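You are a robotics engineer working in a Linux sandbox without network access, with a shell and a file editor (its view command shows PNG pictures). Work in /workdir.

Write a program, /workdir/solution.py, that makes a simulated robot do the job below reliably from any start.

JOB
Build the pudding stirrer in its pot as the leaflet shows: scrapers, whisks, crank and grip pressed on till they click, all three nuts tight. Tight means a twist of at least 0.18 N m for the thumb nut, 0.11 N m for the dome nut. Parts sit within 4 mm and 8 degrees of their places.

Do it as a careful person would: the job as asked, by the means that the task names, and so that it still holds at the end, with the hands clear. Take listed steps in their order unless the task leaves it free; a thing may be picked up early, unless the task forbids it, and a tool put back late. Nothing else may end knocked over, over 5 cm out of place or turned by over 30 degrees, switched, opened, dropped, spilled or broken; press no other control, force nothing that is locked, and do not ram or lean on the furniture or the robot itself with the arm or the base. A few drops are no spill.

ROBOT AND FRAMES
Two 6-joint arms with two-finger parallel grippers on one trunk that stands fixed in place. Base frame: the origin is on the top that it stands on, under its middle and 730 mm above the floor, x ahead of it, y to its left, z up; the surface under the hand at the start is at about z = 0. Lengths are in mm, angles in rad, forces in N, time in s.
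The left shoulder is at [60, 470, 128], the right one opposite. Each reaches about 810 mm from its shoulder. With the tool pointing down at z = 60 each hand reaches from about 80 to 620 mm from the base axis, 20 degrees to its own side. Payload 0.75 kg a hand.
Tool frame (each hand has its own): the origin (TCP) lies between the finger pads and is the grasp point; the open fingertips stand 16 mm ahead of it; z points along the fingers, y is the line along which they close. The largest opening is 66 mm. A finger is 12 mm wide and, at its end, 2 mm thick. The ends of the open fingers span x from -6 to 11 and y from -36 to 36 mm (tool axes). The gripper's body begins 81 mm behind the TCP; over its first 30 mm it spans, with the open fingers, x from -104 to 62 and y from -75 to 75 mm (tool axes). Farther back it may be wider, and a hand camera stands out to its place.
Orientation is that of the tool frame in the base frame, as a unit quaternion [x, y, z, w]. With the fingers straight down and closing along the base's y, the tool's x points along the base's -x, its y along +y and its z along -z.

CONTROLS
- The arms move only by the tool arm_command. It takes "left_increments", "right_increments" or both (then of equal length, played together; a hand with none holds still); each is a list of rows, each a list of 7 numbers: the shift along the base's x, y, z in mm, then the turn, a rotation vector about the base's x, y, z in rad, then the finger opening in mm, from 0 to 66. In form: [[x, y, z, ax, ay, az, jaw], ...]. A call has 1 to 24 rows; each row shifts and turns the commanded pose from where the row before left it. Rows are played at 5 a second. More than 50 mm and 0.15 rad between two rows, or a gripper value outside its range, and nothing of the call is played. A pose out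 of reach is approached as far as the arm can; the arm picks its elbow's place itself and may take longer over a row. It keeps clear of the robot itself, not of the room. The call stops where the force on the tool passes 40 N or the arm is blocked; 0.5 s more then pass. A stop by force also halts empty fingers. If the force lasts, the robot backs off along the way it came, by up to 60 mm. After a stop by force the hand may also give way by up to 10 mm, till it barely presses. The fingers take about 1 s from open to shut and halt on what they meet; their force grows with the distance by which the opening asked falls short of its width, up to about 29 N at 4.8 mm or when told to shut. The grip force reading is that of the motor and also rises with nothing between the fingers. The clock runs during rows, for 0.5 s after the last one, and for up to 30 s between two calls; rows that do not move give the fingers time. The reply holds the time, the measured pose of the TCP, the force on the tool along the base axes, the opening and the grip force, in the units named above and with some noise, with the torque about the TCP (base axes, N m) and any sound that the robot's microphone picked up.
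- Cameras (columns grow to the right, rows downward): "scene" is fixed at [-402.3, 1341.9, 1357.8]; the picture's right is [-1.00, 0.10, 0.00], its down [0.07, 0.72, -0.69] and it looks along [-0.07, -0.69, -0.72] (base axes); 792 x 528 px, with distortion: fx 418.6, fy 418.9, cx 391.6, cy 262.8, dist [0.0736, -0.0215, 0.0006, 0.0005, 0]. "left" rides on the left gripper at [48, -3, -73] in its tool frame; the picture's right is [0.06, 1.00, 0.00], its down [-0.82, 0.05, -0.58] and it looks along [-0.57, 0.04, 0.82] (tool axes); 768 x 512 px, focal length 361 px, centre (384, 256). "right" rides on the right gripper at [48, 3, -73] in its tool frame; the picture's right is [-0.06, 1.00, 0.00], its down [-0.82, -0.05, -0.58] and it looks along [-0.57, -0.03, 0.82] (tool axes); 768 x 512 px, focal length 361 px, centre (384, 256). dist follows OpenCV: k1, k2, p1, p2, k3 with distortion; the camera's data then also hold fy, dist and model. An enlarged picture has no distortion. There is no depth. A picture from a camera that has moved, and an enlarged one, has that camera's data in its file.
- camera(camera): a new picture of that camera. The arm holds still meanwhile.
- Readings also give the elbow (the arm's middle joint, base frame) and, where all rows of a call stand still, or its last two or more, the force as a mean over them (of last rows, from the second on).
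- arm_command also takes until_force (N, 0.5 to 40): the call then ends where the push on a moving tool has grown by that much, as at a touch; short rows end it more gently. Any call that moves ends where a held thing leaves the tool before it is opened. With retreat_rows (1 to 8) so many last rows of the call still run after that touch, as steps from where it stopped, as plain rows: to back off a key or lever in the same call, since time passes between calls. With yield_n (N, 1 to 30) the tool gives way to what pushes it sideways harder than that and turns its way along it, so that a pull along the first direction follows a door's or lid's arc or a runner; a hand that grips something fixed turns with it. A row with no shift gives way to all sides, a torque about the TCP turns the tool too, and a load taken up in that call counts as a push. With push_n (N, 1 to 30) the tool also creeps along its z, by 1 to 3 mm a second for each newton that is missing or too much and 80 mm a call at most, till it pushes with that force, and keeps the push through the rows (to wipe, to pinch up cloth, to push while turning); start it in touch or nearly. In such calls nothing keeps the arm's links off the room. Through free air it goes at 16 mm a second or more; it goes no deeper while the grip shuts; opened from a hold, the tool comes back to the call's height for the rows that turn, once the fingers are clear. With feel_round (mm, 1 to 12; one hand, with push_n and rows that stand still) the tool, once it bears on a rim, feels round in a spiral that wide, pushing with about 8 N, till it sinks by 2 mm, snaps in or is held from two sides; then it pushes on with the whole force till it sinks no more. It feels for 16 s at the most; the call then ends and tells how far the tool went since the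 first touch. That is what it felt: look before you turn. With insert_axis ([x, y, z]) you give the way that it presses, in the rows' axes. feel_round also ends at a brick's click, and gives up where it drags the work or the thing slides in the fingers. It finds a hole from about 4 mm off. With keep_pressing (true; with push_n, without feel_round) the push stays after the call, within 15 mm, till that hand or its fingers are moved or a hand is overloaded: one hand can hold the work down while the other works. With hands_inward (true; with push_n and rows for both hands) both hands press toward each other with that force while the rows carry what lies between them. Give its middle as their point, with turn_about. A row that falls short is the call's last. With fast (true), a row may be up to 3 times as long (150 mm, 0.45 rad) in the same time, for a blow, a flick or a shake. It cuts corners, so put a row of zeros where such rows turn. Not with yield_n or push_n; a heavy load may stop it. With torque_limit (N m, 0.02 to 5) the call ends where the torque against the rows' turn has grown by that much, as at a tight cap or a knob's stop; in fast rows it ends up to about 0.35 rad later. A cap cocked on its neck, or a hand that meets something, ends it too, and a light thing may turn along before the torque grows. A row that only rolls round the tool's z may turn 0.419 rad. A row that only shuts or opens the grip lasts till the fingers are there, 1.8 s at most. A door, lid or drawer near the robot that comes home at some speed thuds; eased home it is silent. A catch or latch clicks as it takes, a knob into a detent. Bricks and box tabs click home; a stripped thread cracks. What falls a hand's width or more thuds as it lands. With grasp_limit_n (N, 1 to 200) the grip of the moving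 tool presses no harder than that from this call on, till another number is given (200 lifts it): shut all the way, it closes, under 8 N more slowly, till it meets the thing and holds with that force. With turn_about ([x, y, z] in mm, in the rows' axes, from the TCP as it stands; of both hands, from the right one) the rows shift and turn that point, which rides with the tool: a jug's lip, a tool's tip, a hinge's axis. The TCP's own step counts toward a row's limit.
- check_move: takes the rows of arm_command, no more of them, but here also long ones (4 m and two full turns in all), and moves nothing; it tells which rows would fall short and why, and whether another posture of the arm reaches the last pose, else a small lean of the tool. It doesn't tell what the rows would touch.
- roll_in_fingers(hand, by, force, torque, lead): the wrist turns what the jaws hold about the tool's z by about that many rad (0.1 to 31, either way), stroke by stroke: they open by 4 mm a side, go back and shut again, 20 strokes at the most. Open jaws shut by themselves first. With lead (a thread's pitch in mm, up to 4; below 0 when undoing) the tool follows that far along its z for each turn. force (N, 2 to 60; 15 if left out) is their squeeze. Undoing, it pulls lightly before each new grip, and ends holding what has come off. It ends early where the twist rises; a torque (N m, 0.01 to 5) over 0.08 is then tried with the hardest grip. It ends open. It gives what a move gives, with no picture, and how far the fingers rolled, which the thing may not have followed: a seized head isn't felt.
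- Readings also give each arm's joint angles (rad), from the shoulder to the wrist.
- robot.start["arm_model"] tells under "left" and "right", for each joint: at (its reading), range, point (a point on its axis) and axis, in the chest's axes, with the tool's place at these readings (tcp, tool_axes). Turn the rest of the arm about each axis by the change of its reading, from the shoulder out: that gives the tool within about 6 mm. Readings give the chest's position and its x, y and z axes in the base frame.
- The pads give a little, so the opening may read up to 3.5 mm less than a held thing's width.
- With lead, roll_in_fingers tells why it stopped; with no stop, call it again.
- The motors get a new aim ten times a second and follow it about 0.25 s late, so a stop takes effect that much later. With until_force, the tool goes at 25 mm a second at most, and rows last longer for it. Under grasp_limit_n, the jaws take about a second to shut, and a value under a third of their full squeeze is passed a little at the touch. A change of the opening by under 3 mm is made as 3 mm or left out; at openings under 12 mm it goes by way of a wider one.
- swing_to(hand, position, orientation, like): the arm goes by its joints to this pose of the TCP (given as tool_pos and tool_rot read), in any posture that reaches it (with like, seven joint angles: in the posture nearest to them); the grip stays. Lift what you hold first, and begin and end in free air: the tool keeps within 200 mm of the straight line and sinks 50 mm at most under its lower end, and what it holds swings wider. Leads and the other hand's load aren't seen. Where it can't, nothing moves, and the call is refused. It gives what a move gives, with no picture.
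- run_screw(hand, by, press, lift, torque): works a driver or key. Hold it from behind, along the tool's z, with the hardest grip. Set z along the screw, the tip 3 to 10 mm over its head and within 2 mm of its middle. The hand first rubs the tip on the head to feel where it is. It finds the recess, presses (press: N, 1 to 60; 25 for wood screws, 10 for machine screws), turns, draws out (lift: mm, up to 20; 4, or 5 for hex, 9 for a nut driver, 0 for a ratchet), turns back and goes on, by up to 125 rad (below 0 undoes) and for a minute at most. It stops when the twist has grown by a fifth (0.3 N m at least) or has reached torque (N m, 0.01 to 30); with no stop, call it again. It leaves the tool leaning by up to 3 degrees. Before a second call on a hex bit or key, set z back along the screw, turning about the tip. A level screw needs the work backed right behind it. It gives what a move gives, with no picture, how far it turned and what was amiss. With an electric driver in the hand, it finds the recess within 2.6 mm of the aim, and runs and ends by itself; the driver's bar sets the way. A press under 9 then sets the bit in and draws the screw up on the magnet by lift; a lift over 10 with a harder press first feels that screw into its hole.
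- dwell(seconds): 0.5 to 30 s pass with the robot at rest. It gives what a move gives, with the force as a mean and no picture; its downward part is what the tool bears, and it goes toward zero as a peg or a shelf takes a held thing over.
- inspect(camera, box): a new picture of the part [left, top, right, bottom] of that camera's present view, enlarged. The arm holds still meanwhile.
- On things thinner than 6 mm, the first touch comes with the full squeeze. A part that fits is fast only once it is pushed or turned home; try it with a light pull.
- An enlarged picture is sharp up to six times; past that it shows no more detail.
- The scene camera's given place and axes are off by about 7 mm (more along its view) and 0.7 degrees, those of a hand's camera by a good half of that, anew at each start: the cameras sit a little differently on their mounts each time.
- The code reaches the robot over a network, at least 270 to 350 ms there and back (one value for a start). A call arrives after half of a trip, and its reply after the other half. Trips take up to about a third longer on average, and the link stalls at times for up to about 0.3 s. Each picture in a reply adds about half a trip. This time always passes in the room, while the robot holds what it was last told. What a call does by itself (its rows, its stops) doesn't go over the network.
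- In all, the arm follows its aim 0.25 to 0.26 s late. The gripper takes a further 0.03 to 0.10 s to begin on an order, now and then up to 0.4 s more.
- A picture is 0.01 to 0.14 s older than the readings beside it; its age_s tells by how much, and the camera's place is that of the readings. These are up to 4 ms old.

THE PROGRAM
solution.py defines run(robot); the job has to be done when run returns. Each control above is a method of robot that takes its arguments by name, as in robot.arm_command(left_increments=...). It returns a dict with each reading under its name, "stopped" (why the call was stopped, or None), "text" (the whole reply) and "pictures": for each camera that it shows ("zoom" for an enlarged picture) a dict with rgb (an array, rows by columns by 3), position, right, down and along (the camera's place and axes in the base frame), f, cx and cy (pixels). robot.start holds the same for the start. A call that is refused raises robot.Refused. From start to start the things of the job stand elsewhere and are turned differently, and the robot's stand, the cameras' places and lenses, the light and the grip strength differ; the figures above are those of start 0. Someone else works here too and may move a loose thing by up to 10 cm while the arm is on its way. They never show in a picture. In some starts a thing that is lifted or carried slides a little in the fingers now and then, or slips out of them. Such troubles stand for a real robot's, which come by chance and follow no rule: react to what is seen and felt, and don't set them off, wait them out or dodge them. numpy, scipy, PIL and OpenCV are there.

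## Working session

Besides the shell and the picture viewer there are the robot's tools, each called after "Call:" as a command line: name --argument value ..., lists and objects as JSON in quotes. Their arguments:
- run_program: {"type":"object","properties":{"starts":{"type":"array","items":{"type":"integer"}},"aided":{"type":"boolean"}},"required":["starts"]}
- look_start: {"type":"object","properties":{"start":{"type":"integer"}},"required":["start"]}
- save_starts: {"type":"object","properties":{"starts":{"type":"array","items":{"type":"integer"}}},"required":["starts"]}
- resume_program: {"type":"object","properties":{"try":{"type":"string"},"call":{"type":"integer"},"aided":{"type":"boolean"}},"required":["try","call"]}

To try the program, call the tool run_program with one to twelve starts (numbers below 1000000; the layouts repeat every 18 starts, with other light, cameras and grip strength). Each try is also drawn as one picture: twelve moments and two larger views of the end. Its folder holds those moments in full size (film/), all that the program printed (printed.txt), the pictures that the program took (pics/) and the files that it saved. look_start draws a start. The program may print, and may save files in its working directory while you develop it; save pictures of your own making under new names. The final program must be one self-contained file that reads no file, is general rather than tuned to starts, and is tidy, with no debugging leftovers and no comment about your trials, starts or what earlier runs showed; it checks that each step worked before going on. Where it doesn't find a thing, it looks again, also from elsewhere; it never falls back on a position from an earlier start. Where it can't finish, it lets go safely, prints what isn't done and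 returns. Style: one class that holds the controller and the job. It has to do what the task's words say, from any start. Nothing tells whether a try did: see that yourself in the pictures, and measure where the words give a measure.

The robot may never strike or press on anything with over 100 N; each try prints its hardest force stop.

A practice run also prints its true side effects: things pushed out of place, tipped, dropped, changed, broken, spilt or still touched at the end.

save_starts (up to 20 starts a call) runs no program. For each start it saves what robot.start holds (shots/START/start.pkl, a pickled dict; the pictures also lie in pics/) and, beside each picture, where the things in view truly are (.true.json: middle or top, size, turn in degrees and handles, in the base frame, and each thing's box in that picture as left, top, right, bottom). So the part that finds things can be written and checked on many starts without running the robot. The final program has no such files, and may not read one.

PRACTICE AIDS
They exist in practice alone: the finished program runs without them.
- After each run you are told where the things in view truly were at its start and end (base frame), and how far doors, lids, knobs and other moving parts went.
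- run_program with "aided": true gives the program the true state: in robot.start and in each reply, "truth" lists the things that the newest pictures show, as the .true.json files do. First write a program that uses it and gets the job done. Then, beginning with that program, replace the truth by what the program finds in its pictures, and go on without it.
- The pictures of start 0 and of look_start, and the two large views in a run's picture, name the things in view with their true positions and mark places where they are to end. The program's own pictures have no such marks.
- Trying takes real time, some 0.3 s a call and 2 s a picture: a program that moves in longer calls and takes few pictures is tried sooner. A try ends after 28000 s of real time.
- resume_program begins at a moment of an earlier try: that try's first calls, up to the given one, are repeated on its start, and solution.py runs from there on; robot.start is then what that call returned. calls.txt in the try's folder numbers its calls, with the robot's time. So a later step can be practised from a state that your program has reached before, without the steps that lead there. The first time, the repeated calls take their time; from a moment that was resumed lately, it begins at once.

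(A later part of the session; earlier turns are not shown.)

```bash
cd /workdir && wc -l src/* dev/*.py && cat build.py
```

```text
   177 src/00_geometry.py
   113 src/10_calibration.py
   110 src/20_shapes.py
   170 src/25_parts.py
    98 src/30_fitting.py
   207 src/35_finding.py
   249 src/50_controller.py
   132 src/55_travel.py
    85 src/60_measuring.py
    97 src/62_finding.py
   218 src/65_handling.py
   253 src/70_assembly.py
   138 src/90_job.py
    46 dev/base.py
   133 dev/devlog.py
    16 dev/evalp.py
     2 dev/full.py
    29 dev/kin.py
    28 dev/m1.py
    10 dev/m2.py
    28 dev/m3.py
    20 dev/m4.py
    20 dev/m5.py
    36 dev/m6.py
    56 dev/meas.py
    43 dev/off.py
    11 dev/per.py
    12 dev/plot.py
    43 dev/r1.py
    25 dev/r2.py
    12 dev/r3.py
    36 dev/r4.py
    33 dev/r5.py
    17 dev/r6.py
    12 dev/r7.py
    84 dev/sfm.py
     8 dev/show.py
  2047 dev/sol.py
     4 dev/surv.py
    10 dev/surv2.py
     4 dev/t1.py
     5 dev/t10.py
    18 dev/t11.py
    12 dev/t12.py
     6 dev/t13.py
     8 dev/t14.py
    21 dev/t15.py
     4 dev/t16.py
    20 dev/t17.py
    25 dev/t18.py
    14 dev/t19.py
    28 dev/t2.py
    12 dev/t20.py
    18 dev/t21.py
     7 dev/t22.py
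    17 dev/t23.py
    27 dev/t24.py
    15 dev/t25.py
    46 dev/t3.py
     7 dev/t4.py
    28 dev/t5.py
    10 dev/t5x.py
    32 dev/t6.py
    36 dev/t7.py
     8 dev/t8.py
    23 dev/t9.py
    60 dev/tools.py
    10 dev/trace.py
    14 dev/twist.py
  5403 total
"""usage: build.py [dev script ...] [ck=runs/NNN_startS/ck_name.pkl] -> solution.py (src/*.py, then dev scripts appended)"""
import glob,sys,base64,zlib,re,os
s=''.join(open(f).read() for f in sorted(glob.glob('/workdir/src/*.py')))
open('/workdir/dev/sol.py','w').write(s)
if len(sys.argv)>1:
    s+='\n\n'+open('/workdir/dev/devlog.py').read(); blob=None; n0=0
    for f in sys.argv[1:]:
        if f.startswith('ck='):
            f=f[3:]; blob=base64.b64encode(zlib.compress(open(f,'rb').read())).decode()
            name=os.path.basename(f)[3:-4]
            n0=int(re.findall(r'CHECKPOINT %s call (\d+)'%re.escape(name),open(os.path.dirname(f)+'/out.txt').read())[-1]); print('resume',os.path.dirname(f),'call',n0)
        else: s+='\n\n'+open(f).read()
    s+=f'\nBLOB={blob!r}\nN0={n0}\n'
compile(s,'solution.py','exec')
open('/workdir/solution.py','w').write(s)
```

```bash
cd /workdir && cat src/00_geometry.py src/25_parts.py
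```

```text
"""Builds the pudding stirrer in its pot with two soft arms and their hand cameras.

The arms are first calibrated against the printed leaflet. Parts are then found and
measured by fitting their outlines to pictures, stood upright where they lie otherwise,
and fitted in the leaflet's order. Every step is checked before the next one begins.
Lengths are in mm, angles in rad; a pose is a 4 x 4 matrix in the base frame.
"""
import re
from dataclasses import dataclass
from functools import lru_cache
from itertools import combinations, product
from types import SimpleNamespace

import cv2
import numpy as np
from scipy import ndimage
from scipy.optimize import least_squares
from scipy.spatial.transform import Rotation

# ---------------------------------------------------------------- poses

X, Y, Z = np.eye(3)


def pose(position=(0, 0, 0), rotation=None):
    matrix = np.eye(4)
    matrix[:3, 3] = position
    if rotation is not None:
        matrix[:3, :3] = rotation
    return matrix


def shift(x=0.0, y=0.0, z=0.0):
    return pose((x, y, z))


def turn(vector):
    """The pose that turns about the origin by a rotation vector."""
    return pose(rotation=cv2.Rodrigues(np.asarray(vector, float))[0])


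def nudge(step):
    """The pose for three shifts followed by three turns."""
    return pose(step[:3], cv2.Rodrigues(np.asarray(step[3:], float))[0])


def inverse(matrix):
    rotation = matrix[:3, :3].T
    return pose(-rotation @ matrix[:3, 3], rotation)


def apply(matrix, points):
    return np.asarray(points, float) @ matrix[:3, :3].T + matrix[:3, 3]


def rotation_between(first, second):
    """The rotation vector, in base axes, that leads from one pose to the other."""
    return Rotation.from_matrix(second[:3, :3] @ first[:3, :3].T).as_rotvec()


def norm(vectors):
    return np.linalg.norm(vectors, axis=-1)


def unit(vectors):
    vectors = np.asarray(vectors, float)
    return vectors / np.maximum(norm(vectors), 1e-9)[..., None]


def wrap(angle, period=2 * np.pi):
    return (angle + period / 2) % period - period / 2


def heading(vector):
    return np.arctan2(vector[1], vector[0])


def angle_between(first, second):
    return np.arccos(np.clip(unit(first) @ unit(second), -1, 1))


def swing(first, second):
    """The least turn that takes one direction into another."""
    return turn(unit(np.cross(first, second)) * angle_between(first, second))


def about(point, motion):
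    """A turn about a point instead of the origin."""
    return pose(point) @ motion @ pose(-np.asarray(point))


def level(angle):
    """The level unit vector with this heading."""
    return np.array([np.cos(angle), np.sin(angle), 0.0])


def tool_pose(position, yaw, lean=0.0):
    """A tool that points down, its camera looking toward yaw; lean lifts the fingers that way."""
    return pose(position) @ turn(yaw * Z) @ turn((np.pi - lean) * Y)


# ---------------------------------------------------------------- arms

HANDS = ("left", "right")
OTHER = {"left": "right", "right": "left"}
ELBOW_SET, UPPER_ARM, FOREARM, HAND_LENGTH = 59.55, 300.0, 300.0, 199.8
JOINT_LOW = np.array([-2.9, -1.7, 0.45, -2.8, 0.25, -2.93])
JOINT_HIGH = np.array([2.9, 1.14, 2.75, 2.8, 2.1, 2.93])
FRICTION_BAND = np.array([2.5, 12.0, 6.0, 2.5, 3.0, 2.5]) / 1000
JOINT_STIFFNESS = np.array([250, 480, 420, 100, 100, 20]) * 1000.0
PITCH_JOINTS = np.array([0, 1, 1, 0, 1, 0])
STROKE = np.array([8, 14, 18, -14, -24, 14]) / 1000
JOINT_STEP = np.array([0.08, 0.07, 0.09, 0.14, 0.14, 0.14])
SHOULDER = np.eye(6)[1]
OPEN, FREE_AIR = 66.0, 22.0
PICTURE, FOCAL = np.array([768, 512]), 361.4


def chain(side, joints):
    """The tool's pose from the shoulder, and each joint's point and axis."""
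    links = ((0, 0, 0), (0, 0, 0), (ELBOW_SET, 0, UPPER_ARM), (0, 0, FOREARM), (0, 0, 0), (0, 0, 0))
    axes = (-side * Z, Y, Y, -side * Z, Y, -side * Z)
    frame, lines = np.eye(4), []
    for link, axis, angle in zip(links, axes, joints):
        frame = frame @ nudge((*link, *axis * angle))
        lines.append((frame[:3, 3], frame[:3, :3] @ axis))
    return frame @ shift(z=HAND_LENGTH), np.array(lines)


def jacobian(side, joints, point=None):
    """How a point that rides on the tool shifts, and how the tool turns, with each joint."""
    tool, lines = chain(side, joints)
    point = tool[:3, 3] if point is None else apply(tool, point)
    return np.vstack([np.cross(lines[:, 1], point - lines[:, 0]).T, lines[:, 1].T])


def solve_chain(side, tool):
    """The elbow-up joint angles for a tool pose from the shoulder; None beyond reach."""
    wrist = tool[:3, 3] - HAND_LENGTH * tool[:3, 2]
    reach, upper, bend = norm(wrist), np.hypot(ELBOW_SET, UPPER_ARM), np.arctan2(ELBOW_SET, UPPER_ARM)
    cosine = (reach ** 2 - upper ** 2 - FOREARM ** 2) / (2 * upper * FOREARM)
    if abs(cosine) > 1:
        return None
    elbow = np.arccos(cosine)
    shoulder = (np.arctan2(norm(wrist[:2]), wrist[2]) - bend
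                - np.arctan2(FOREARM * np.sin(elbow), upper + FOREARM * cosine))
    waist = heading(wrist)
    rest = (turn(waist * Z) @ turn((shoulder + elbow + bend) * Y))[:3, :3].T @ tool[:3, :3]
    return np.array([-side * waist, shoulder, elbow + bend, -side * heading(rest[:, 2]),
                     np.arccos(np.clip(rest[2, 2], -1, 1)), -side * np.arctan2(rest[2, 1], -rest[2, 0])])


def true_tool(arm, joints):
    """Where the tool really is when the motors read these angles."""
    return arm.base @ chain(arm.side, joints + arm.offset)[0]


def read_tool(arm, joints):
    """Where the robot takes the tool to be when the motors read these angles."""
    return arm.shoulder @ chain(arm.side, joints)[0]


def joints_for(arm, tool):
    """The motor angles that really put the tool at a pose; None outside the joints' ranges."""
    joints = solve_chain(arm.side, inverse(arm.base) @ tool)
    if joints is None:
        return None
    both = np.array([joints, joints - arm.offset])
    return both[1] if (both > JOINT_LOW).all() and (both < JOINT_HIGH).all() else None


def strain(joints):
    """How awkward a posture is: it grows near full stretch and near the joints' limits."""
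    near = np.minimum(joints - JOINT_LOW, JOINT_HIGH - joints)
    return (np.maximum(1 - near / (0.5, 0.3, 0.55, 0.6, 0.15, 0.7), 0) ** 2).sum() * 3 + 0.05 * abs(joints[5])


# ---------------------------------------------------------------- the parts, each in its own frame
# The origin lies under the middle of the part's hole or axis, and z is up as it is fitted.

RIM, STUD, TANG, PIN, CRANK_PIN, KNOB, HUB = 80.0, 103.5, 60.0, 46.0, 59.0, 47.5, 13.3
ENDS = (1, -1)
CLICKING, PEGGED = ("scraper", "whisk", "crank", "grip"), ("scraper", "whisk", "thumb nut", "dome nut", "grip")
YAWS, PITCHES = np.arange(24) * np.pi / 12, (0, 0.2, -0.2, 0.45, -0.45)


def peg(radius, low, high, at=(0, 0), chamfer=1.0):
    return lathe((radius, low), (radius, high - chamfer), (radius - chamfer, high), at=at)


def segment(radius, chord, height):
    angles = np.linspace(np.arcsin(chord / radius), np.pi - np.arcsin(chord / radius), 13)
    return np.c_[radius * np.cos(angles), radius * np.sin(angles), np.full(13, height)]


def pot_pieces():
    yield from (mark(circle(radius, height), Z) for radius, height in ((81.5, RIM), (84.6, RIM), (85.5, 78.7)))
    for first, second in zip(circle(1, 0, count=24), np.roll(circle(1, 0, count=24), -1, 0)):
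        stave = np.array([82.5 * first, 84.5 * first, 84.5 * second, 82.5 * second])
        yield solid(stave, stave + 79.5 * Z, drawn=False)
    for end in ENDS:
        yield block(40, 39.5, 75.5, RIM, at=(102 * end, 0))
        yield block(13.4, 47, 68.5, 79.8, 3, (128.7 * end, 0), 2.9)
        yield peg(3, RIM, 103, (STUD * end, 0))


def paddle_pieces():
    yield from (block(153.4, 14, 0, 5), block(14, 153.4, 0, 5), peg(4.9, 70.5, 110.3, chamfer=0.6), peg(4, 110, 122.3))
    yield lathe((7.95, 5), (7.95, 66.5), (7.2, 69), (5.5, 70.5))
    for end in ENDS:
        yield block(14, 3.8, 5, 27, at=(TANG * end, 0))
        yield peg(2.95, 5, 23.5, (0, PIN * end))


WHISK_ENDS = (lathe((8, 0), (8.45, 0.5), (8.45, 20)), peg(7.5, 48, 62, chamfer=2))
BODIES = {
    "pot": shape(*pot_pieces(), spacing=2.5),
    "paddle": shape(*paddle_pieces(), spacing=2),
    "scraper": shape(block(29.8, 13.3, 0, 24, 2), block(29.8, 13.3, 24, 54.9, 2.05, bevel=2), block(34, 1.8, 2.5, 52.5),
                     mark(oblong(15, 4.8, 0), -Z)),
    "whisk": shape(*WHISK_ENDS, mark(circle(3.5, 20), Z), mark(circle(4.3, 0), -Z)),
    "bridge": shape(block(240, 32, 0, 12, 6), mark(circle(11.1, 12), Z),
                    *[mark(circle(4.3, 12, (STUD * end, 0)), Z) for end in ENDS], spacing=2),
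    "bush": shape(lathe((8.65, 0), (9.85, 1.2), (9.85, 11)), lathe((16, 11), (16, 20.6), (15.6, 21)),
                  mark(circle(5.55, 21), Z), mark(circle(5.55, 1), -Z)),
    "thumb nut": shape(lathe((13.3, 0), (13.3, 13.9)), mark(circle(3.3, 13.9), Z), mark(circle(3.3, 0), -Z)),
    "lid": shape(solid(segment(86.3, 18, 5.5), segment(86.3, 18, 7.4)), solid(segment(79, 19, 0), segment(79, 19, 5.5)),
                 lathe((8.3, 7.4), (8.3, 11.2), at=(0, KNOB)), peg(11, 11.2, 23.5, (0, KNOB), 2.1), spacing=2),
    "crank": shape(lathe((12, 0), (12, HUB)), mark(circle(5.4, HUB), Z), block(63, 16, 0, 7.8, 6.5, (36.5, 0), 0.8),
                   peg(4, 7.8, 33.9, (CRANK_PIN, 0), 1.2)),
    "dome nut": shape(lathe((12.8, 0), (12.8, 13), (11, 17), (7.5, 18.9), (3.5, 19.8), (0.3, 20)),
                      mark(circle(5.3, 0), -Z), mark(circle(4.3, 1), -Z)),
    "grip": shape(lathe((11, 0), (11, 27.2)), lathe((11, 27.2), (13.5, 33.5), (12, 40.8), (5.9, 43.8)),
                  mark(circle(5.3, 0), -Z)),
    "narrow board": shape(block(260, 310, 0, 10, 12), spacing=3),
    "wide board": shape(block(280, 310, 0, 10, 12), spacing=3),
}
BOARDS = ("narrow board", "wide board")


BULKS = dict(BODIES, whisk=shape(*WHISK_ENDS, lathe((8.5, 17), (15, 26), (17.4, 35), (15, 44), (8.5, 52))))
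TABLE, LEAFLET = shape(block(2000, 3000, -50, 0), spacing=100), shape(block(440, 330, 0, 30), spacing=5)
ARM_FOOT = shape(lathe((100, 0), (100, 25)), lathe((65, 0), (65, 150)), spacing=5)
TRUNK = shape(lathe((52, 0), (52, 110), at=(20, 5)), lathe((25, 0), (25, 330), at=(-15, 5)), spacing=5)
POT_ROOM = shape(lathe((86, 0), (86, RIM)), block(272, 48, 66, 103), spacing=5)
POT_SHADOW = shape(lathe((86, 0), (86, RIM)), block(272, 48, 0, 103), spacing=5)

# width: between the pads, held from above. top, side, bottom: the height on the part that the pads' middle takes
# when the fingers come from there. clear: how far over its seat it is carried. entry: how far over its seat it meets
# its peg or rim. symmetry: 0 for a round part.
KINDS = {name: SimpleNamespace(width=width, top=top, side=side, bottom=bottom, clear=clear, entry=entry, symmetry=symmetry)
         for name, width, top, side, bottom, clear, entry, symmetry in (
             ("pot", None, None, None, None, None, None, 2),
             ("paddle", 10, 85, None, None, 105, 79, 2),
             ("scraper", 13, 40, 13, 8, 78, 22, 2),
             ("whisk", 15, 57.5, 9, 8, 78, 18.5, 0),
             ("bridge", 32, 6.5, None, None, 66, 47, 2),
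             ("bush", 32, 16.8, 16, 3.5, 62, 46, 0),
             ("thumb nut", 27, 7.5, 7, 6, 35, 11, 0),
             ("lid", 22, 16, None, None, 62, 12, 1),
             ("crank", 24, 7.5, None, None, 45, 25, 1),
             ("dome nut", 26, 7.5, 7, 4, 35, 12, 0),
             ("grip", 27, 33, 9, 6, 48, 26, 0))}

# count: how many there are. tilts: in degrees, at which it can lie. floors: the heights at which it may be found.
# tint: what its red, green and blue are weighed by, so that it comes out at about 1 against its surroundings.
PLAIN, GREY, BLACK, WHITE = (0, 0, 0), (-0.8, 0, 1.3), (-0.7, -1.3, 1.3), (-0.8, 0, 1.5)
RED, BRASS, BEECH = (1.2, -1.2, 0), (0, 1.6, -1.6), (0, 7.6, -5.9)
LOOKS = {name: SimpleNamespace(count=count, tilts=tilts, floors=floors, tint=np.float32(tint))
         for name, count, tilts, floors, tint in (
             ("narrow board", 1, [0], [0], PLAIN),
             ("wide board", 1, [0], [0], PLAIN),
             ("pot", 1, [0], [0], PLAIN),
             ("paddle", 1, [0], [0, 10], GREY),
             ("bridge", 1, [0], [0, 10, 18], PLAIN),
             ("lid", 2, [0], [0, 10], PLAIN),
             ("crank", 1, [0], [0, 10], GREY),
             ("scraper", 2, [0, 90], [0, 10], RED),
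             ("thumb nut", 2, [0, 90], [0, 10], BRASS),
             ("bush", 1, [0, 90, 180], [0, 10], WHITE),
             ("dome nut", 1, [0, 90, 180], [0, 10], BLACK),
             ("whisk", 2, [0, 90, 108], [0, 10], BLACK),
             ("grip", 1, [0, 86], [0, 10], BEECH))}


def holds(kind, way, pitch=0.0):
    """Tool poses on a part, in its frame, with the fingers coming from its top, side or bottom."""
    sizes = KINDS[kind]
    if getattr(sizes, way) is None:
        return []
    pad = (0, KNOB * (kind == "lid"), getattr(sizes, way))
    if kind in ("scraper", "bridge", "crank"):
        yaws = np.array([0, np.pi]) + np.pi / 2 * (way == "side")
    else:
        yaws = YAWS
    leans = {"top": [0], "side": [np.pi / 2, -np.pi / 2], "bottom": [np.pi]}[way]
    on_tool = PAD * (0, 0, 1) if way == "top" and kind.endswith("nut") else PAD
    return [tool_pose(pad, yaw, lean + pitch) @ pose(-on_tool) for yaw in yaws for lean in leans]


def turned(kind, seats):
    """Seats, each in all the turns that look alike for this kind of part."""
    count = KINDS[kind].symmetry or 16
    return [seat @ turn(2 * np.pi * k / count * Z) for seat in seats for k in range(count)]


def squeezed(kind, hold):
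    """A part's pose on the tool once the pads have turned it square to them and drawn it to their middle."""
    if kind in ("scraper", "bridge"):
        face = max(hold[:3, :2].T, key=lambda axis: abs(axis[1]))
        hold = about(PAD, swing(face, np.sign(face[1]) * Y)) @ hold
    else:
        hold = about(PAD, swing(hold[:3, 2], hold[:3, 2] * (1, 0, 1))) @ hold
    return shift(y=-apply(hold, (0, KNOB * (kind == "lid"), 0))[1]) @ hold


def span_between(kind, hold, depth=18.0):
    """How wide a part is between the pads, down to some depth, given its pose on the tool."""
    points = apply(hold, BULKS[kind].points)
    near = (np.abs(points - (PAD[0], 0, depth - 16)) < (9, OPEN / 2, 16)).all(1)
    return 2 * np.abs(points[near, 1]).max() if near.any() else 0.0


# ---------------------------------------------------------------- the gripper, in the tool's frame

PAD, TIP, PAD_GIVE = np.array([4.5, 0.0, 11.0]), np.array([5.5, 0.0, 16.0]), 1.3
NUT_DEPTH = 19.5
FINGER = ((-72, -20, 20, 7.5, 28), (-50, -28.5, 29.5, 6.9, 28), (-20, -16, 19, 3.8, 21), (0, -7, 13, 1.7, 10.5),
          (16, 0, 10, 0, 2))


@lru_cache(maxsize=None)
def fingers(opening):
    """The two fingers and their rail."""
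    pair = [solid(*[oblong(x1 - x0, y1 - y0, z, at=((x0 + x1) / 2, end * (opening + y0 + y1) / 2))
                    for z, x0, x1, y0, y1 in FINGER]) for end in ENDS]
    return shape(*pair, block(42, 152, -102, -72))


HOUSING = shape(block(70, 152, -103, -90), block(42, 20, -93, -71, at=(41, 0)), block(80, 66, -235, -100, at=(-5, 0)),
                solid(oblong(76, 56, -137, at=(-75, 0)), oblong(76, 56, -112, at=(-75, 0)), oblong(14, 56, -92, at=(-99, 0))),
                spacing=3)
ROLLING_HAND = shape(lathe((56, -72), (56, -50), (22, 16)), lathe((84, -103), (84, -71)), lathe((118, -137), (118, -92)),
                     lathe((58, -235), (58, -137)), spacing=4)
ARM_LINK = shape(block(70, 80, -30, FOREARM), spacing=8)
```

```bash
cd /workdir && cat src/50_controller.py src/55_travel.py
```

```text
# ---------------------------------------------------------------- the controller and the job

ATTEMPTS = 5


class Trouble(Exception):
    """A step did not work out."""


@dataclass(eq=False)
class Part:
    """A part as it was last seen; once it is fitted, it has a base and a seat on that."""
    kind: str
    place: np.ndarray
    base: object = None
    seat: np.ndarray = None


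class StirrerBuilder:
    """Drives the robot and builds the stirrer."""

    def __init__(self, robot):
        self.robot = robot
        self.arms = {}
        for hand, side in zip(HANDS, (1, -1)):
            shoulder = pose(np.add(robot.start["arm_model"][hand]["point"][1], robot.start["chest position"]))
            self.arms[hand] = SimpleNamespace(side=side, shoulder=shoulder, base=shoulder, offset=np.zeros(6),
                                              lead=np.zeros(6), axis=-Z, jaw=OPEN, held=None, parked=False)
        self.parts, self.supports, self.fixtures, self.stands = [], [], [], []
        self.random, self.clicked, self.mishaps = np.random.default_rng(0), False, 0
        self.take_readings(robot.start)
        for hand, arm in self.arms.items():
            arm.given_mount = inverse(read_tool(arm, arm.joints)) @ self.camera_pose(robot.start["pictures"][hand])
            arm.mount = arm.given_mount

    def note(self, text):
        print(f"{self.reply['clock']:6.0f} s  {text}")

    # ------------------------------------------------------------ readings and pictures

    def take_readings(self, reply):
        """Keep a reply; the coarse joint angles are sharpened with the finer tool position."""
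        self.reply = reply
        self.clicked |= any(line.startswith("heard") and ("snap" in line or "click" in line)
                            for line in reply["text"].splitlines())
        for hand, arm in self.arms.items():
            joints = np.delete(reply[hand + "_joint angles"], 2)
            tool = read_tool(arm, joints)
            told = pose(reply[hand + "_tool_pos"], Rotation.from_quat(reply[hand + "_tool_rot"]).as_matrix())
            weight = np.r_[[1 / 0.1] * 3, [1 / 0.001] * 3]
            gap = np.r_[told[:3, 3] - tool[:3, 3], rotation_between(tool, told)]
            system = np.vstack([jacobian(arm.side, joints) * weight[:, None], np.eye(6) / 0.0006])
            arm.joints = joints + np.linalg.lstsq(system, np.r_[gap * weight, np.zeros(6)], rcond=None)[0]
            arm.width = reply[hand + "_width"]
            arm.force = np.array(reply[hand + "_wrist_force"], float)

    def tool(self, hand):
        return true_tool(self.arms[hand], self.arms[hand].joints)

    @staticmethod
    def camera_pose(picture):
        left, _, right = np.linalg.svd(np.c_[picture["right"], picture["down"], picture["along"]])
        return pose(picture["position"], left @ right)

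    def photograph(self, hand, box=None):
        """A picture of a hand's camera, or an enlarged part of it, with its calibrated pose."""
        if box is None:
            picture = self.robot.camera(camera=hand)["pictures"][hand]
        else:
            picture = self.robot.inspect(camera=hand, box=[int(edge) for edge in box])["pictures"]["zoom"]
        arm = self.arms[hand]
        joints = solve_chain(arm.side, inverse(arm.shoulder) @ self.camera_pose(picture) @ inverse(arm.given_mount))
        joints = arm.joints if joints is None else arm.joints + wrap(joints - arm.joints)
        tool = true_tool(arm, joints)
        return SimpleNamespace(hand=hand, rgb=picture["rgb"], f=picture["f"], joints=joints, tool=tool,
                               centre=np.array([picture["cx"], picture["cy"]]) - 0.5, pose=tool @ arm.mount,
                               fingers=[(fingers(round(each.width)), tool if each is arm else self.tool(name))
                                        for name, each in self.arms.items()])

    # ------------------------------------------------------------ motion

    def reaches(self, hand, *tools):
        return all(joints_for(self.arms[hand], tool) is not None for tool in tools)

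    def straight_path(self, hand, goal, step, start=None):
        """Joint angles along a straight line to a tool pose, one set for each row."""
        arm = self.arms[hand]
        start = arm.joints if start is None else start
        end = joints_for(arm, goal)
        if end is None:
            raise Trouble(f"the {hand} hand cannot reach {np.round(goal[:3, 3])}")
        origin = true_tool(arm, start)[:3, 3]
        count = int(np.ceil(max(norm(goal[:3, 3] - origin) / step, np.abs(end - start).max() / 0.12, 0.01)))
        path = []
        for share in np.arange(1, count + 1) / count:
            swung = start + share * (end - start)
            between = pose(origin + share * (goal[:3, 3] - origin), true_tool(arm, swung)[:3, :3])
            joints = solve_chain(arm.side, inverse(arm.base) @ between)
            path.append(swung if joints is None else swung + wrap(joints - arm.offset - swung))
        return path

    def order(self, hand, rows, **options):
        """Send rows to an arm, keep track of the axis that they command, and notice a knock or a lost part."""
        arm = self.arms[hand]
        for first in range(0, len(rows), 24):
            batch = [[*np.array(row, float).tolist(), float(arm.jaw)] for row in rows[first:first + 24]]
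            self.take_readings(self.robot.arm_command(**{hand + "_increments": batch}, **options))
            stopped, read = self.reply["stopped"] or "", read_tool(arm, arm.joints)[:3, 2]
            last = re.search(r"row (\d+)", stopped)
            for row in batch[:int(last[1]) - 1] if last else batch:
                arm.axis = apply(turn(row[3:6]), arm.axis)
            if "measured one" in stopped or angle_between(arm.axis, read) > 0.08:
                arm.axis = read
            if stopped:
                arm.lead = np.zeros(6)
            if arm.held and (arm.width < 3 or "left the tool" in stopped):
                part, arm.held = arm.held, None
                part.place = self.tool(hand) @ arm.hold
                raise Trouble(f"the {part.kind} has slipped out of the fingers")
            if stopped and not options:
                raise Trouble(stopped)
            if stopped:
                return False
        return True

    def play(self, hand, path, rest=0, relax=False, **options):
        """Run a joint path. Each joint's command leads by its friction band, so that it follows at once."""
        arm = self.arms[hand]
        lead, run, arm.parked = arm.lead, np.zeros(6), False
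        last, command, rows = arm.joints, read_tool(arm, arm.joints + lead), []
        aims = []
        for joints in path:
            run = np.where(run * (joints - last) >= 0, run, 0) + joints - last
            lead = np.where(np.abs(run) > 0.0012, np.sign(run) * FRICTION_BAND, lead)
            aims.append(joints + lead)
            last = joints
        if relax:
            lead = lead * PITCH_JOINTS
            aims.append(last + lead)
        for aim in (read_tool(arm, joints) for joints in aims):
            row = np.r_[aim[:3, 3] - command[:3, 3], rotation_between(command, aim)]
            pieces = int(max(norm(row[:3]) / 49.5, norm(row[3:]) / 0.148)) + 1
            rows += [row / pieces] * pieces
            command = aim
        if self.order(hand, rows + [np.zeros(6)] * rest, **options):
            slack = np.clip(lead + last - arm.joints, -FRICTION_BAND, FRICTION_BAND)
            arm.lead = np.where(np.abs(run) > 0.006, lead, slack)

    def move(self, hand, *goals, step=45.0, rest=0, **options):
        """Move along straight lines through tool poses."""
        path = []
        for goal in goals:
            path += self.straight_path(hand, goal, step, path[-1] if path else None)
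        self.play(hand, path, rest, **options)

    def settle(self, hand, goal, point=(0, 0, 0), across=0.35, height=1.0, tries=6):
        """Bring a point on the tool to its place; tells how far sideways it is left off.

        Every try comes down along the same short stroke, so friction does the same each time.
        """
        arm = self.arms[hand]
        end = joints_for(arm, goal)
        if end is None:
            raise Trouble(f"the {hand} hand cannot reach {np.round(goal[:3, 3])}")
        for attempt in range(tries):
            self.play(hand, [end - share * STROKE for share in (1, 1, 0.6, 0.25, 0)], relax=True)
            tool = self.tool(hand)
            gap, twist = apply(goal, point) - apply(tool, point), rotation_between(tool, goal)
            if norm(gap[:2]) < across and abs(gap[2]) < height and norm(twist) < 0.015:
                break
            arm.lead = arm.lead + max(1 - 1 / (attempt + 1), 0.0) * (end - arm.joints)
        return norm(gap[:2])

    def slacken(self, hand):
        """Take the lead off the joints, so that the hand does not creep on when it is shaken."""
        arm = self.arms[hand]
        self.order(hand, [-jacobian(arm.side, arm.joints) @ arm.lead])
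        arm.lead = np.zeros(6)

    def set_jaw(self, hand, opening):
        self.arms[hand].jaw = min(opening, OPEN)
        self.order(hand, [np.zeros(6)])

    # ------------------------------------------------------------ calibration

    def looking_at(self, hand, target, eye, roll=0.0, row=170):
        """The tool pose that puts the camera at eye and shows target in a row of the picture."""
        mount = self.arms[hand].mount
        sight = unit(mount[:3, :3] @ (0, (row - 256) / 361, 1))
        along = unit(np.subtract(target, eye))
        yaw = heading(along)
        lean = np.arccos(-along[2]) - np.arctan2(-sight[0], sight[2])
        rotation = (turn(roll * along) @ tool_pose((0, 0, 0), yaw, lean))[:3, :3]
        return pose(eye - rotation @ mount[:3, 3], rotation)

    def find_leaflet(self):
        """The leaflet's plane, from two pictures taken side by side."""
        for hand, aim in (("left", 0.0), ("right", 0.0), ("left", 250.0), ("right", -250.0)):
            side, views = self.arms[hand].side, []
            for y in (170 * side, 90 * side):
                self.move(hand, self.looking_at(hand, (620, aim, 130), np.array([270, y, 310]), row=130), rest=1)
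                views.append(self.photograph(hand))
            plane = locate_print(*views)
            if plane is not None and 0.2 < -plane[2, 2] < 0.9:
                return hand, plane
            self.park(hand)
        raise Trouble("the leaflet is not to be seen")

    def calibration_poses(self, hand, plane):
        """Reachable poses high over the table that see the leaflet with very different joint angles."""
        arm, random, found = self.arms[hand], self.random, []
        while len(found) < 150:
            eye = random.uniform((150, -60, 230), (430, 380, 420)) * (1, arm.side, 1)
            tool = self.looking_at(hand, plane[:3, 3], eye, random.uniform(-1.5, 1.5), random.uniform(90, 400))
            joints = joints_for(arm, tool)
            if (joints is not None and tool[2, 3] > 210 and tool[0, 3] < 450 and -tool[2, 2] > 0.35
                    and unit(plane[:3, 3] - eye) @ plane[:3, 2] > 0.65 and 0.5 < joints[4] < 2.0):
                found.append((joints, tool))
        chosen = [0]
        spread = np.array([joints for joints, _ in found])
        spread /= spread.std(0)
        while len(chosen) < 12:
            chosen.append(np.argmax(norm(spread[:, None] - spread[chosen]).min(1)))
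        return [tool for _, tool in sorted((found[k] for k in chosen), key=lambda item: item[0][5])]

    def calibrate(self):
        """Measure the errors of the joints' readings and of the cameras' mounts."""
        self.park("right")
        for _ in range(3):
            first, plane = self.find_leaflet()
            views = []
            for hand in (first, OTHER[first]):
                for tool in self.calibration_poses(hand, plane):
                    self.move(hand, tool, rest=2)
                    views.append(self.photograph(hand))
                self.park(hand)
            features = [print_features(view, plane) for view in views]
            pairs = {(i, j): match_print(features[i], features[j])
                     for i, j in combinations(range(len(views)), 2) if j - i in (1, 2, 4, 7, 11, 16)}
            pairs = {key: pair for key, pair in pairs.items() if len(pair[0])}
            if len(pairs) >= 40:
                errors, misfit = fit_arms(self.arms, views, pairs, plane)
                self.note(f"calibrated on {len(pairs)} pairs of pictures to {misfit:.2f} px")
                if misfit < 1.0:
                    for hand, arm in self.arms.items():
                        vars(arm).update(vars(adjusted(arm, errors[hand])))
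                    return plane
        raise Trouble("the arms could not be calibrated on the leaflet")

    # ------------------------------------------------------------ keeping clear

    def obstacles(self, *but):
        """All that stands on the table and the boards, apart from some parts and from what the hands hold."""
        left_out = [*but, *(arm.held for arm in self.arms.values())]
        return self.fixtures + [(BULKS[part.kind], part.place) for part in self.parts if part not in left_out]

    def arm_bulk(self, hand, joints=None, opening=None):
        """A hand's fingers, housing, forearm and load as placed bodies."""
        arm = self.arms[hand]
        tool, lines = chain(arm.side, (arm.joints if joints is None else joints) + arm.offset)
        elbow, along = lines[2, 0], unit(lines[4, 0] - lines[2, 0])
        forearm = pose(elbow, np.c_[np.cross(lines[2, 1], along), lines[2, 1], along])
        bulk = [(fingers(round(opening or arm.width)), tool), (HOUSING, tool), (ARM_LINK, forearm)]
        bulk += [(BULKS[arm.held.kind], tool @ arm.hold)] if arm.held else []
        return [(body, arm.base @ place) for body, place in bulk]

    def room(self, hand, tool, others, opening=None, enough=30.0):
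        """How far a gripper at this pose keeps from other bodies."""
        opening = self.arms[hand].width if opening is None else opening
        return clearance(fingers(round(opening)), tool, others, clearance(HOUSING, tool, others, enough + 5) - 5)

    def arm_room(self, hand, joints, others, enough, opening=None):
        """How far an arm and its load keep from other bodies."""
        for body, place in self.arm_bulk(hand, joints, opening):
            enough = clearance(body, place, others, enough)
        return enough

    def is_free(self, hand, joints, others, margin):
        return self.arm_room(hand, joints, others, margin) >= margin

    def way_out(self, hand, joints, others, opening=None):
        """A short straight way from a cramped posture into free air: its joint angles, the room at its end,
        and whether it is safe."""
        arm = self.arms[hand]
        tool, room = true_tool(arm, joints), self.arm_room(hand, joints, others, FREE_AIR, opening)
        slanted = [unit(level(yaw) + rise * Z) for rise in (1.5, 0.3) for yaw in YAWS[::3]]
        best = (-np.inf, [joints], room)
        for direction in (Z, -tool[:3, 2], None, *slanted):
            path, rooms = [joints], [room]
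            while rooms[-1] < FREE_AIR and len(path) < 20:
                step = (joints - 0.018 * len(path) * SHOULDER if direction is None
                        else joints_for(arm, pose(8 * len(path) * direction) @ tool))
                if step is None or np.abs(step - path[-1]).max() > 0.15:
                    break
                path.append(step)
                rooms.append(self.arm_room(hand, step, others, FREE_AIR, opening))
            merit = min(min(rooms) - min(room, 12) + 1.5, 0) - 0.5 * (FREE_AIR - rooms[-1])
            best = max(best, (merit, path, rooms), key=lambda way: way[0])
            if merit == 0:
                break
        _, path, rooms = best
        return SimpleNamespace(path=path, room=rooms[-1], safe=min(rooms) > min(room, 7) - 1.5 and rooms[-1] > 8)

    def travel(self, hand, goal, rest=0, alone=True):
        """Swing to a pose, by straight ways where it is cramped, with the shoulder lifted as far as obstacles ask."""
        arm = self.arms[hand]
        if joints_for(arm, goal) is None:
            raise Trouble(f"the {hand} hand cannot reach {np.round(goal[:3, 3])}")
        others = self.supports + self.obstacles() + self.arm_bulk(OTHER[hand])
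        opening, last_resort = max(arm.width, arm.jaw), not alone or self.arms[OTHER[hand]].parked
        leaving = self.way_out(hand, arm.joints, others, opening)
        coming = self.way_out(hand, joints_for(arm, goal), others, None if arm.held else arm.jaw)
        start, end = leaving.path[-1], coming.path[-1]
        for margin, lift in product((20.0, 13.0, 7.0) if last_resort else (20.0,), (0.0, 0.12, 0.25, 0.4, 0.6)):
            stops = [start, start - lift * SHOULDER, end - lift * SHOULDER, end] if lift else [start, end]
            path = np.vstack([np.linspace(a, b, int(np.abs((b - a) / JOINT_STEP).max() * 20 / margin) + 2)[1:]
                              for a, b in zip(stops, stops[1:])])
            needs = np.min([way.room - 2 + 5 * np.abs((path - way.path[-1]) / JOINT_STEP).max(1)
                            for way in (leaving, coming)], axis=0).clip(max=margin)
            if coming.safe and all(self.arm_room(hand, joints, others, need, None if arm.held else arm.jaw) >= need
                                   for joints, need in zip(path, needs)):
                return self.play(hand, [*leaving.path[:0:-2][::-1], *path, *coming.path[:-1:2][::-1]], rest)
        if last_resort:
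            raise Trouble(f"the {hand} hand finds no free way to {np.round(goal[:3, 3])}")
        self.park(OTHER[hand])
        return self.travel(hand, goal, rest)

    def park(self, hand):
        arm = self.arms[hand]
        if not arm.parked:
            self.travel(hand, tool_pose((270, 400 * arm.side, 270), -0.3 * arm.side), alone=False)
            arm.parked = True

    # ------------------------------------------------------------ looking

    def close_up(self, hand, body, place, margin=8.0):
        """An enlarged picture of a placed body from where the hand is; None if it is out of view."""
        camera = SimpleNamespace(pose=self.tool(hand) @ self.arms[hand].mount, f=FOCAL, centre=PICTURE / 2)
        corners = apply(place, body.corners)
        pixels = project(camera, corners)
        margin *= FOCAL / norm(corners - camera.pose[:3, 3]).min()
        low, high = np.maximum(pixels.min(0) - margin, 0), np.minimum(pixels.max(0) + margin, PICTURE)
        if (high - low).min() < 10:
            return None
        size = PICTURE * np.clip(np.ceil(((high - low) / PICTURE).max() * 128), 22, 128) / 128
        corner = np.clip(np.round((low + high - size) / 2), 0, PICTURE - size)
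        return self.photograph(hand, None if size[0] > 700 else (*corner, *(corner + size)))

    def viewpoints(self, hand, target, distance, slopes, screens, count):
        """Free poses that see a point past some screening bodies, from well spread directions."""
        arm, found, chosen = self.arms[hand], [], []
        for yaw, slope in product(np.arange(20) * np.pi / 10, np.radians(slopes)):
            sight = np.cos(slope) * level(yaw) - np.sin(slope) * Z
            for eye in (target - distance * sight, target - 1.3 * distance * sight):
                tool = self.looking_at(hand, target, eye, row=115)
                joints = joints_for(arm, tool)
                if joints is not None and tool[0, 3] > 90 and tool[2, 3] > 95 and abs(joints[5]) < 2.2:
                    found.append(SimpleNamespace(tool=tool, joints=joints, sight=sight, eye=eye))
                    break
        others = self.obstacles() + self.arm_bulk(OTHER[hand])
        screens = [(body, place) for body, place in screens if depth_inside(body, apply(inverse(place), [target])) < -12]
        while found and len(chosen) < count:
            last = chosen[-1].joints if chosen else arm.joints
            best = max(found, key=lambda each: min([norm(each.sight - other.sight) for other in chosen] + [0.95])
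                       - 0.004 * np.abs((each.joints - last) / JOINT_STEP).max())
            found = [each for each in found if each is not best]
            if self.is_free(hand, best.joints, others, 28.0) and not any(
                    hidden_by(body, apply(inverse(place), [target]), apply(inverse(place), best.eye))[0]
                    for body, place in screens):
                chosen.append(best)
        return [each.tool for each in chosen]

    def look_at(self, body, place, slopes, screens=(), count=3):
        """Enlarged pictures of a placed body from several sides, by the nearest free hand."""
        target, views = apply(place, body.middle), []
        hand = min(HANDS, key=lambda each: norm(target - self.arms[each].base[:3, 3]) + 1000 * bool(self.arms[each].held))
        self.park(OTHER[hand])
        for tool in self.viewpoints(hand, target, max(215.0, 2.3 * body.radius), slopes, screens, count):
            self.travel(hand, tool, rest=2)
            views.append(self.close_up(hand, body, place, 12.0))
        return [view for view in views if view]
```

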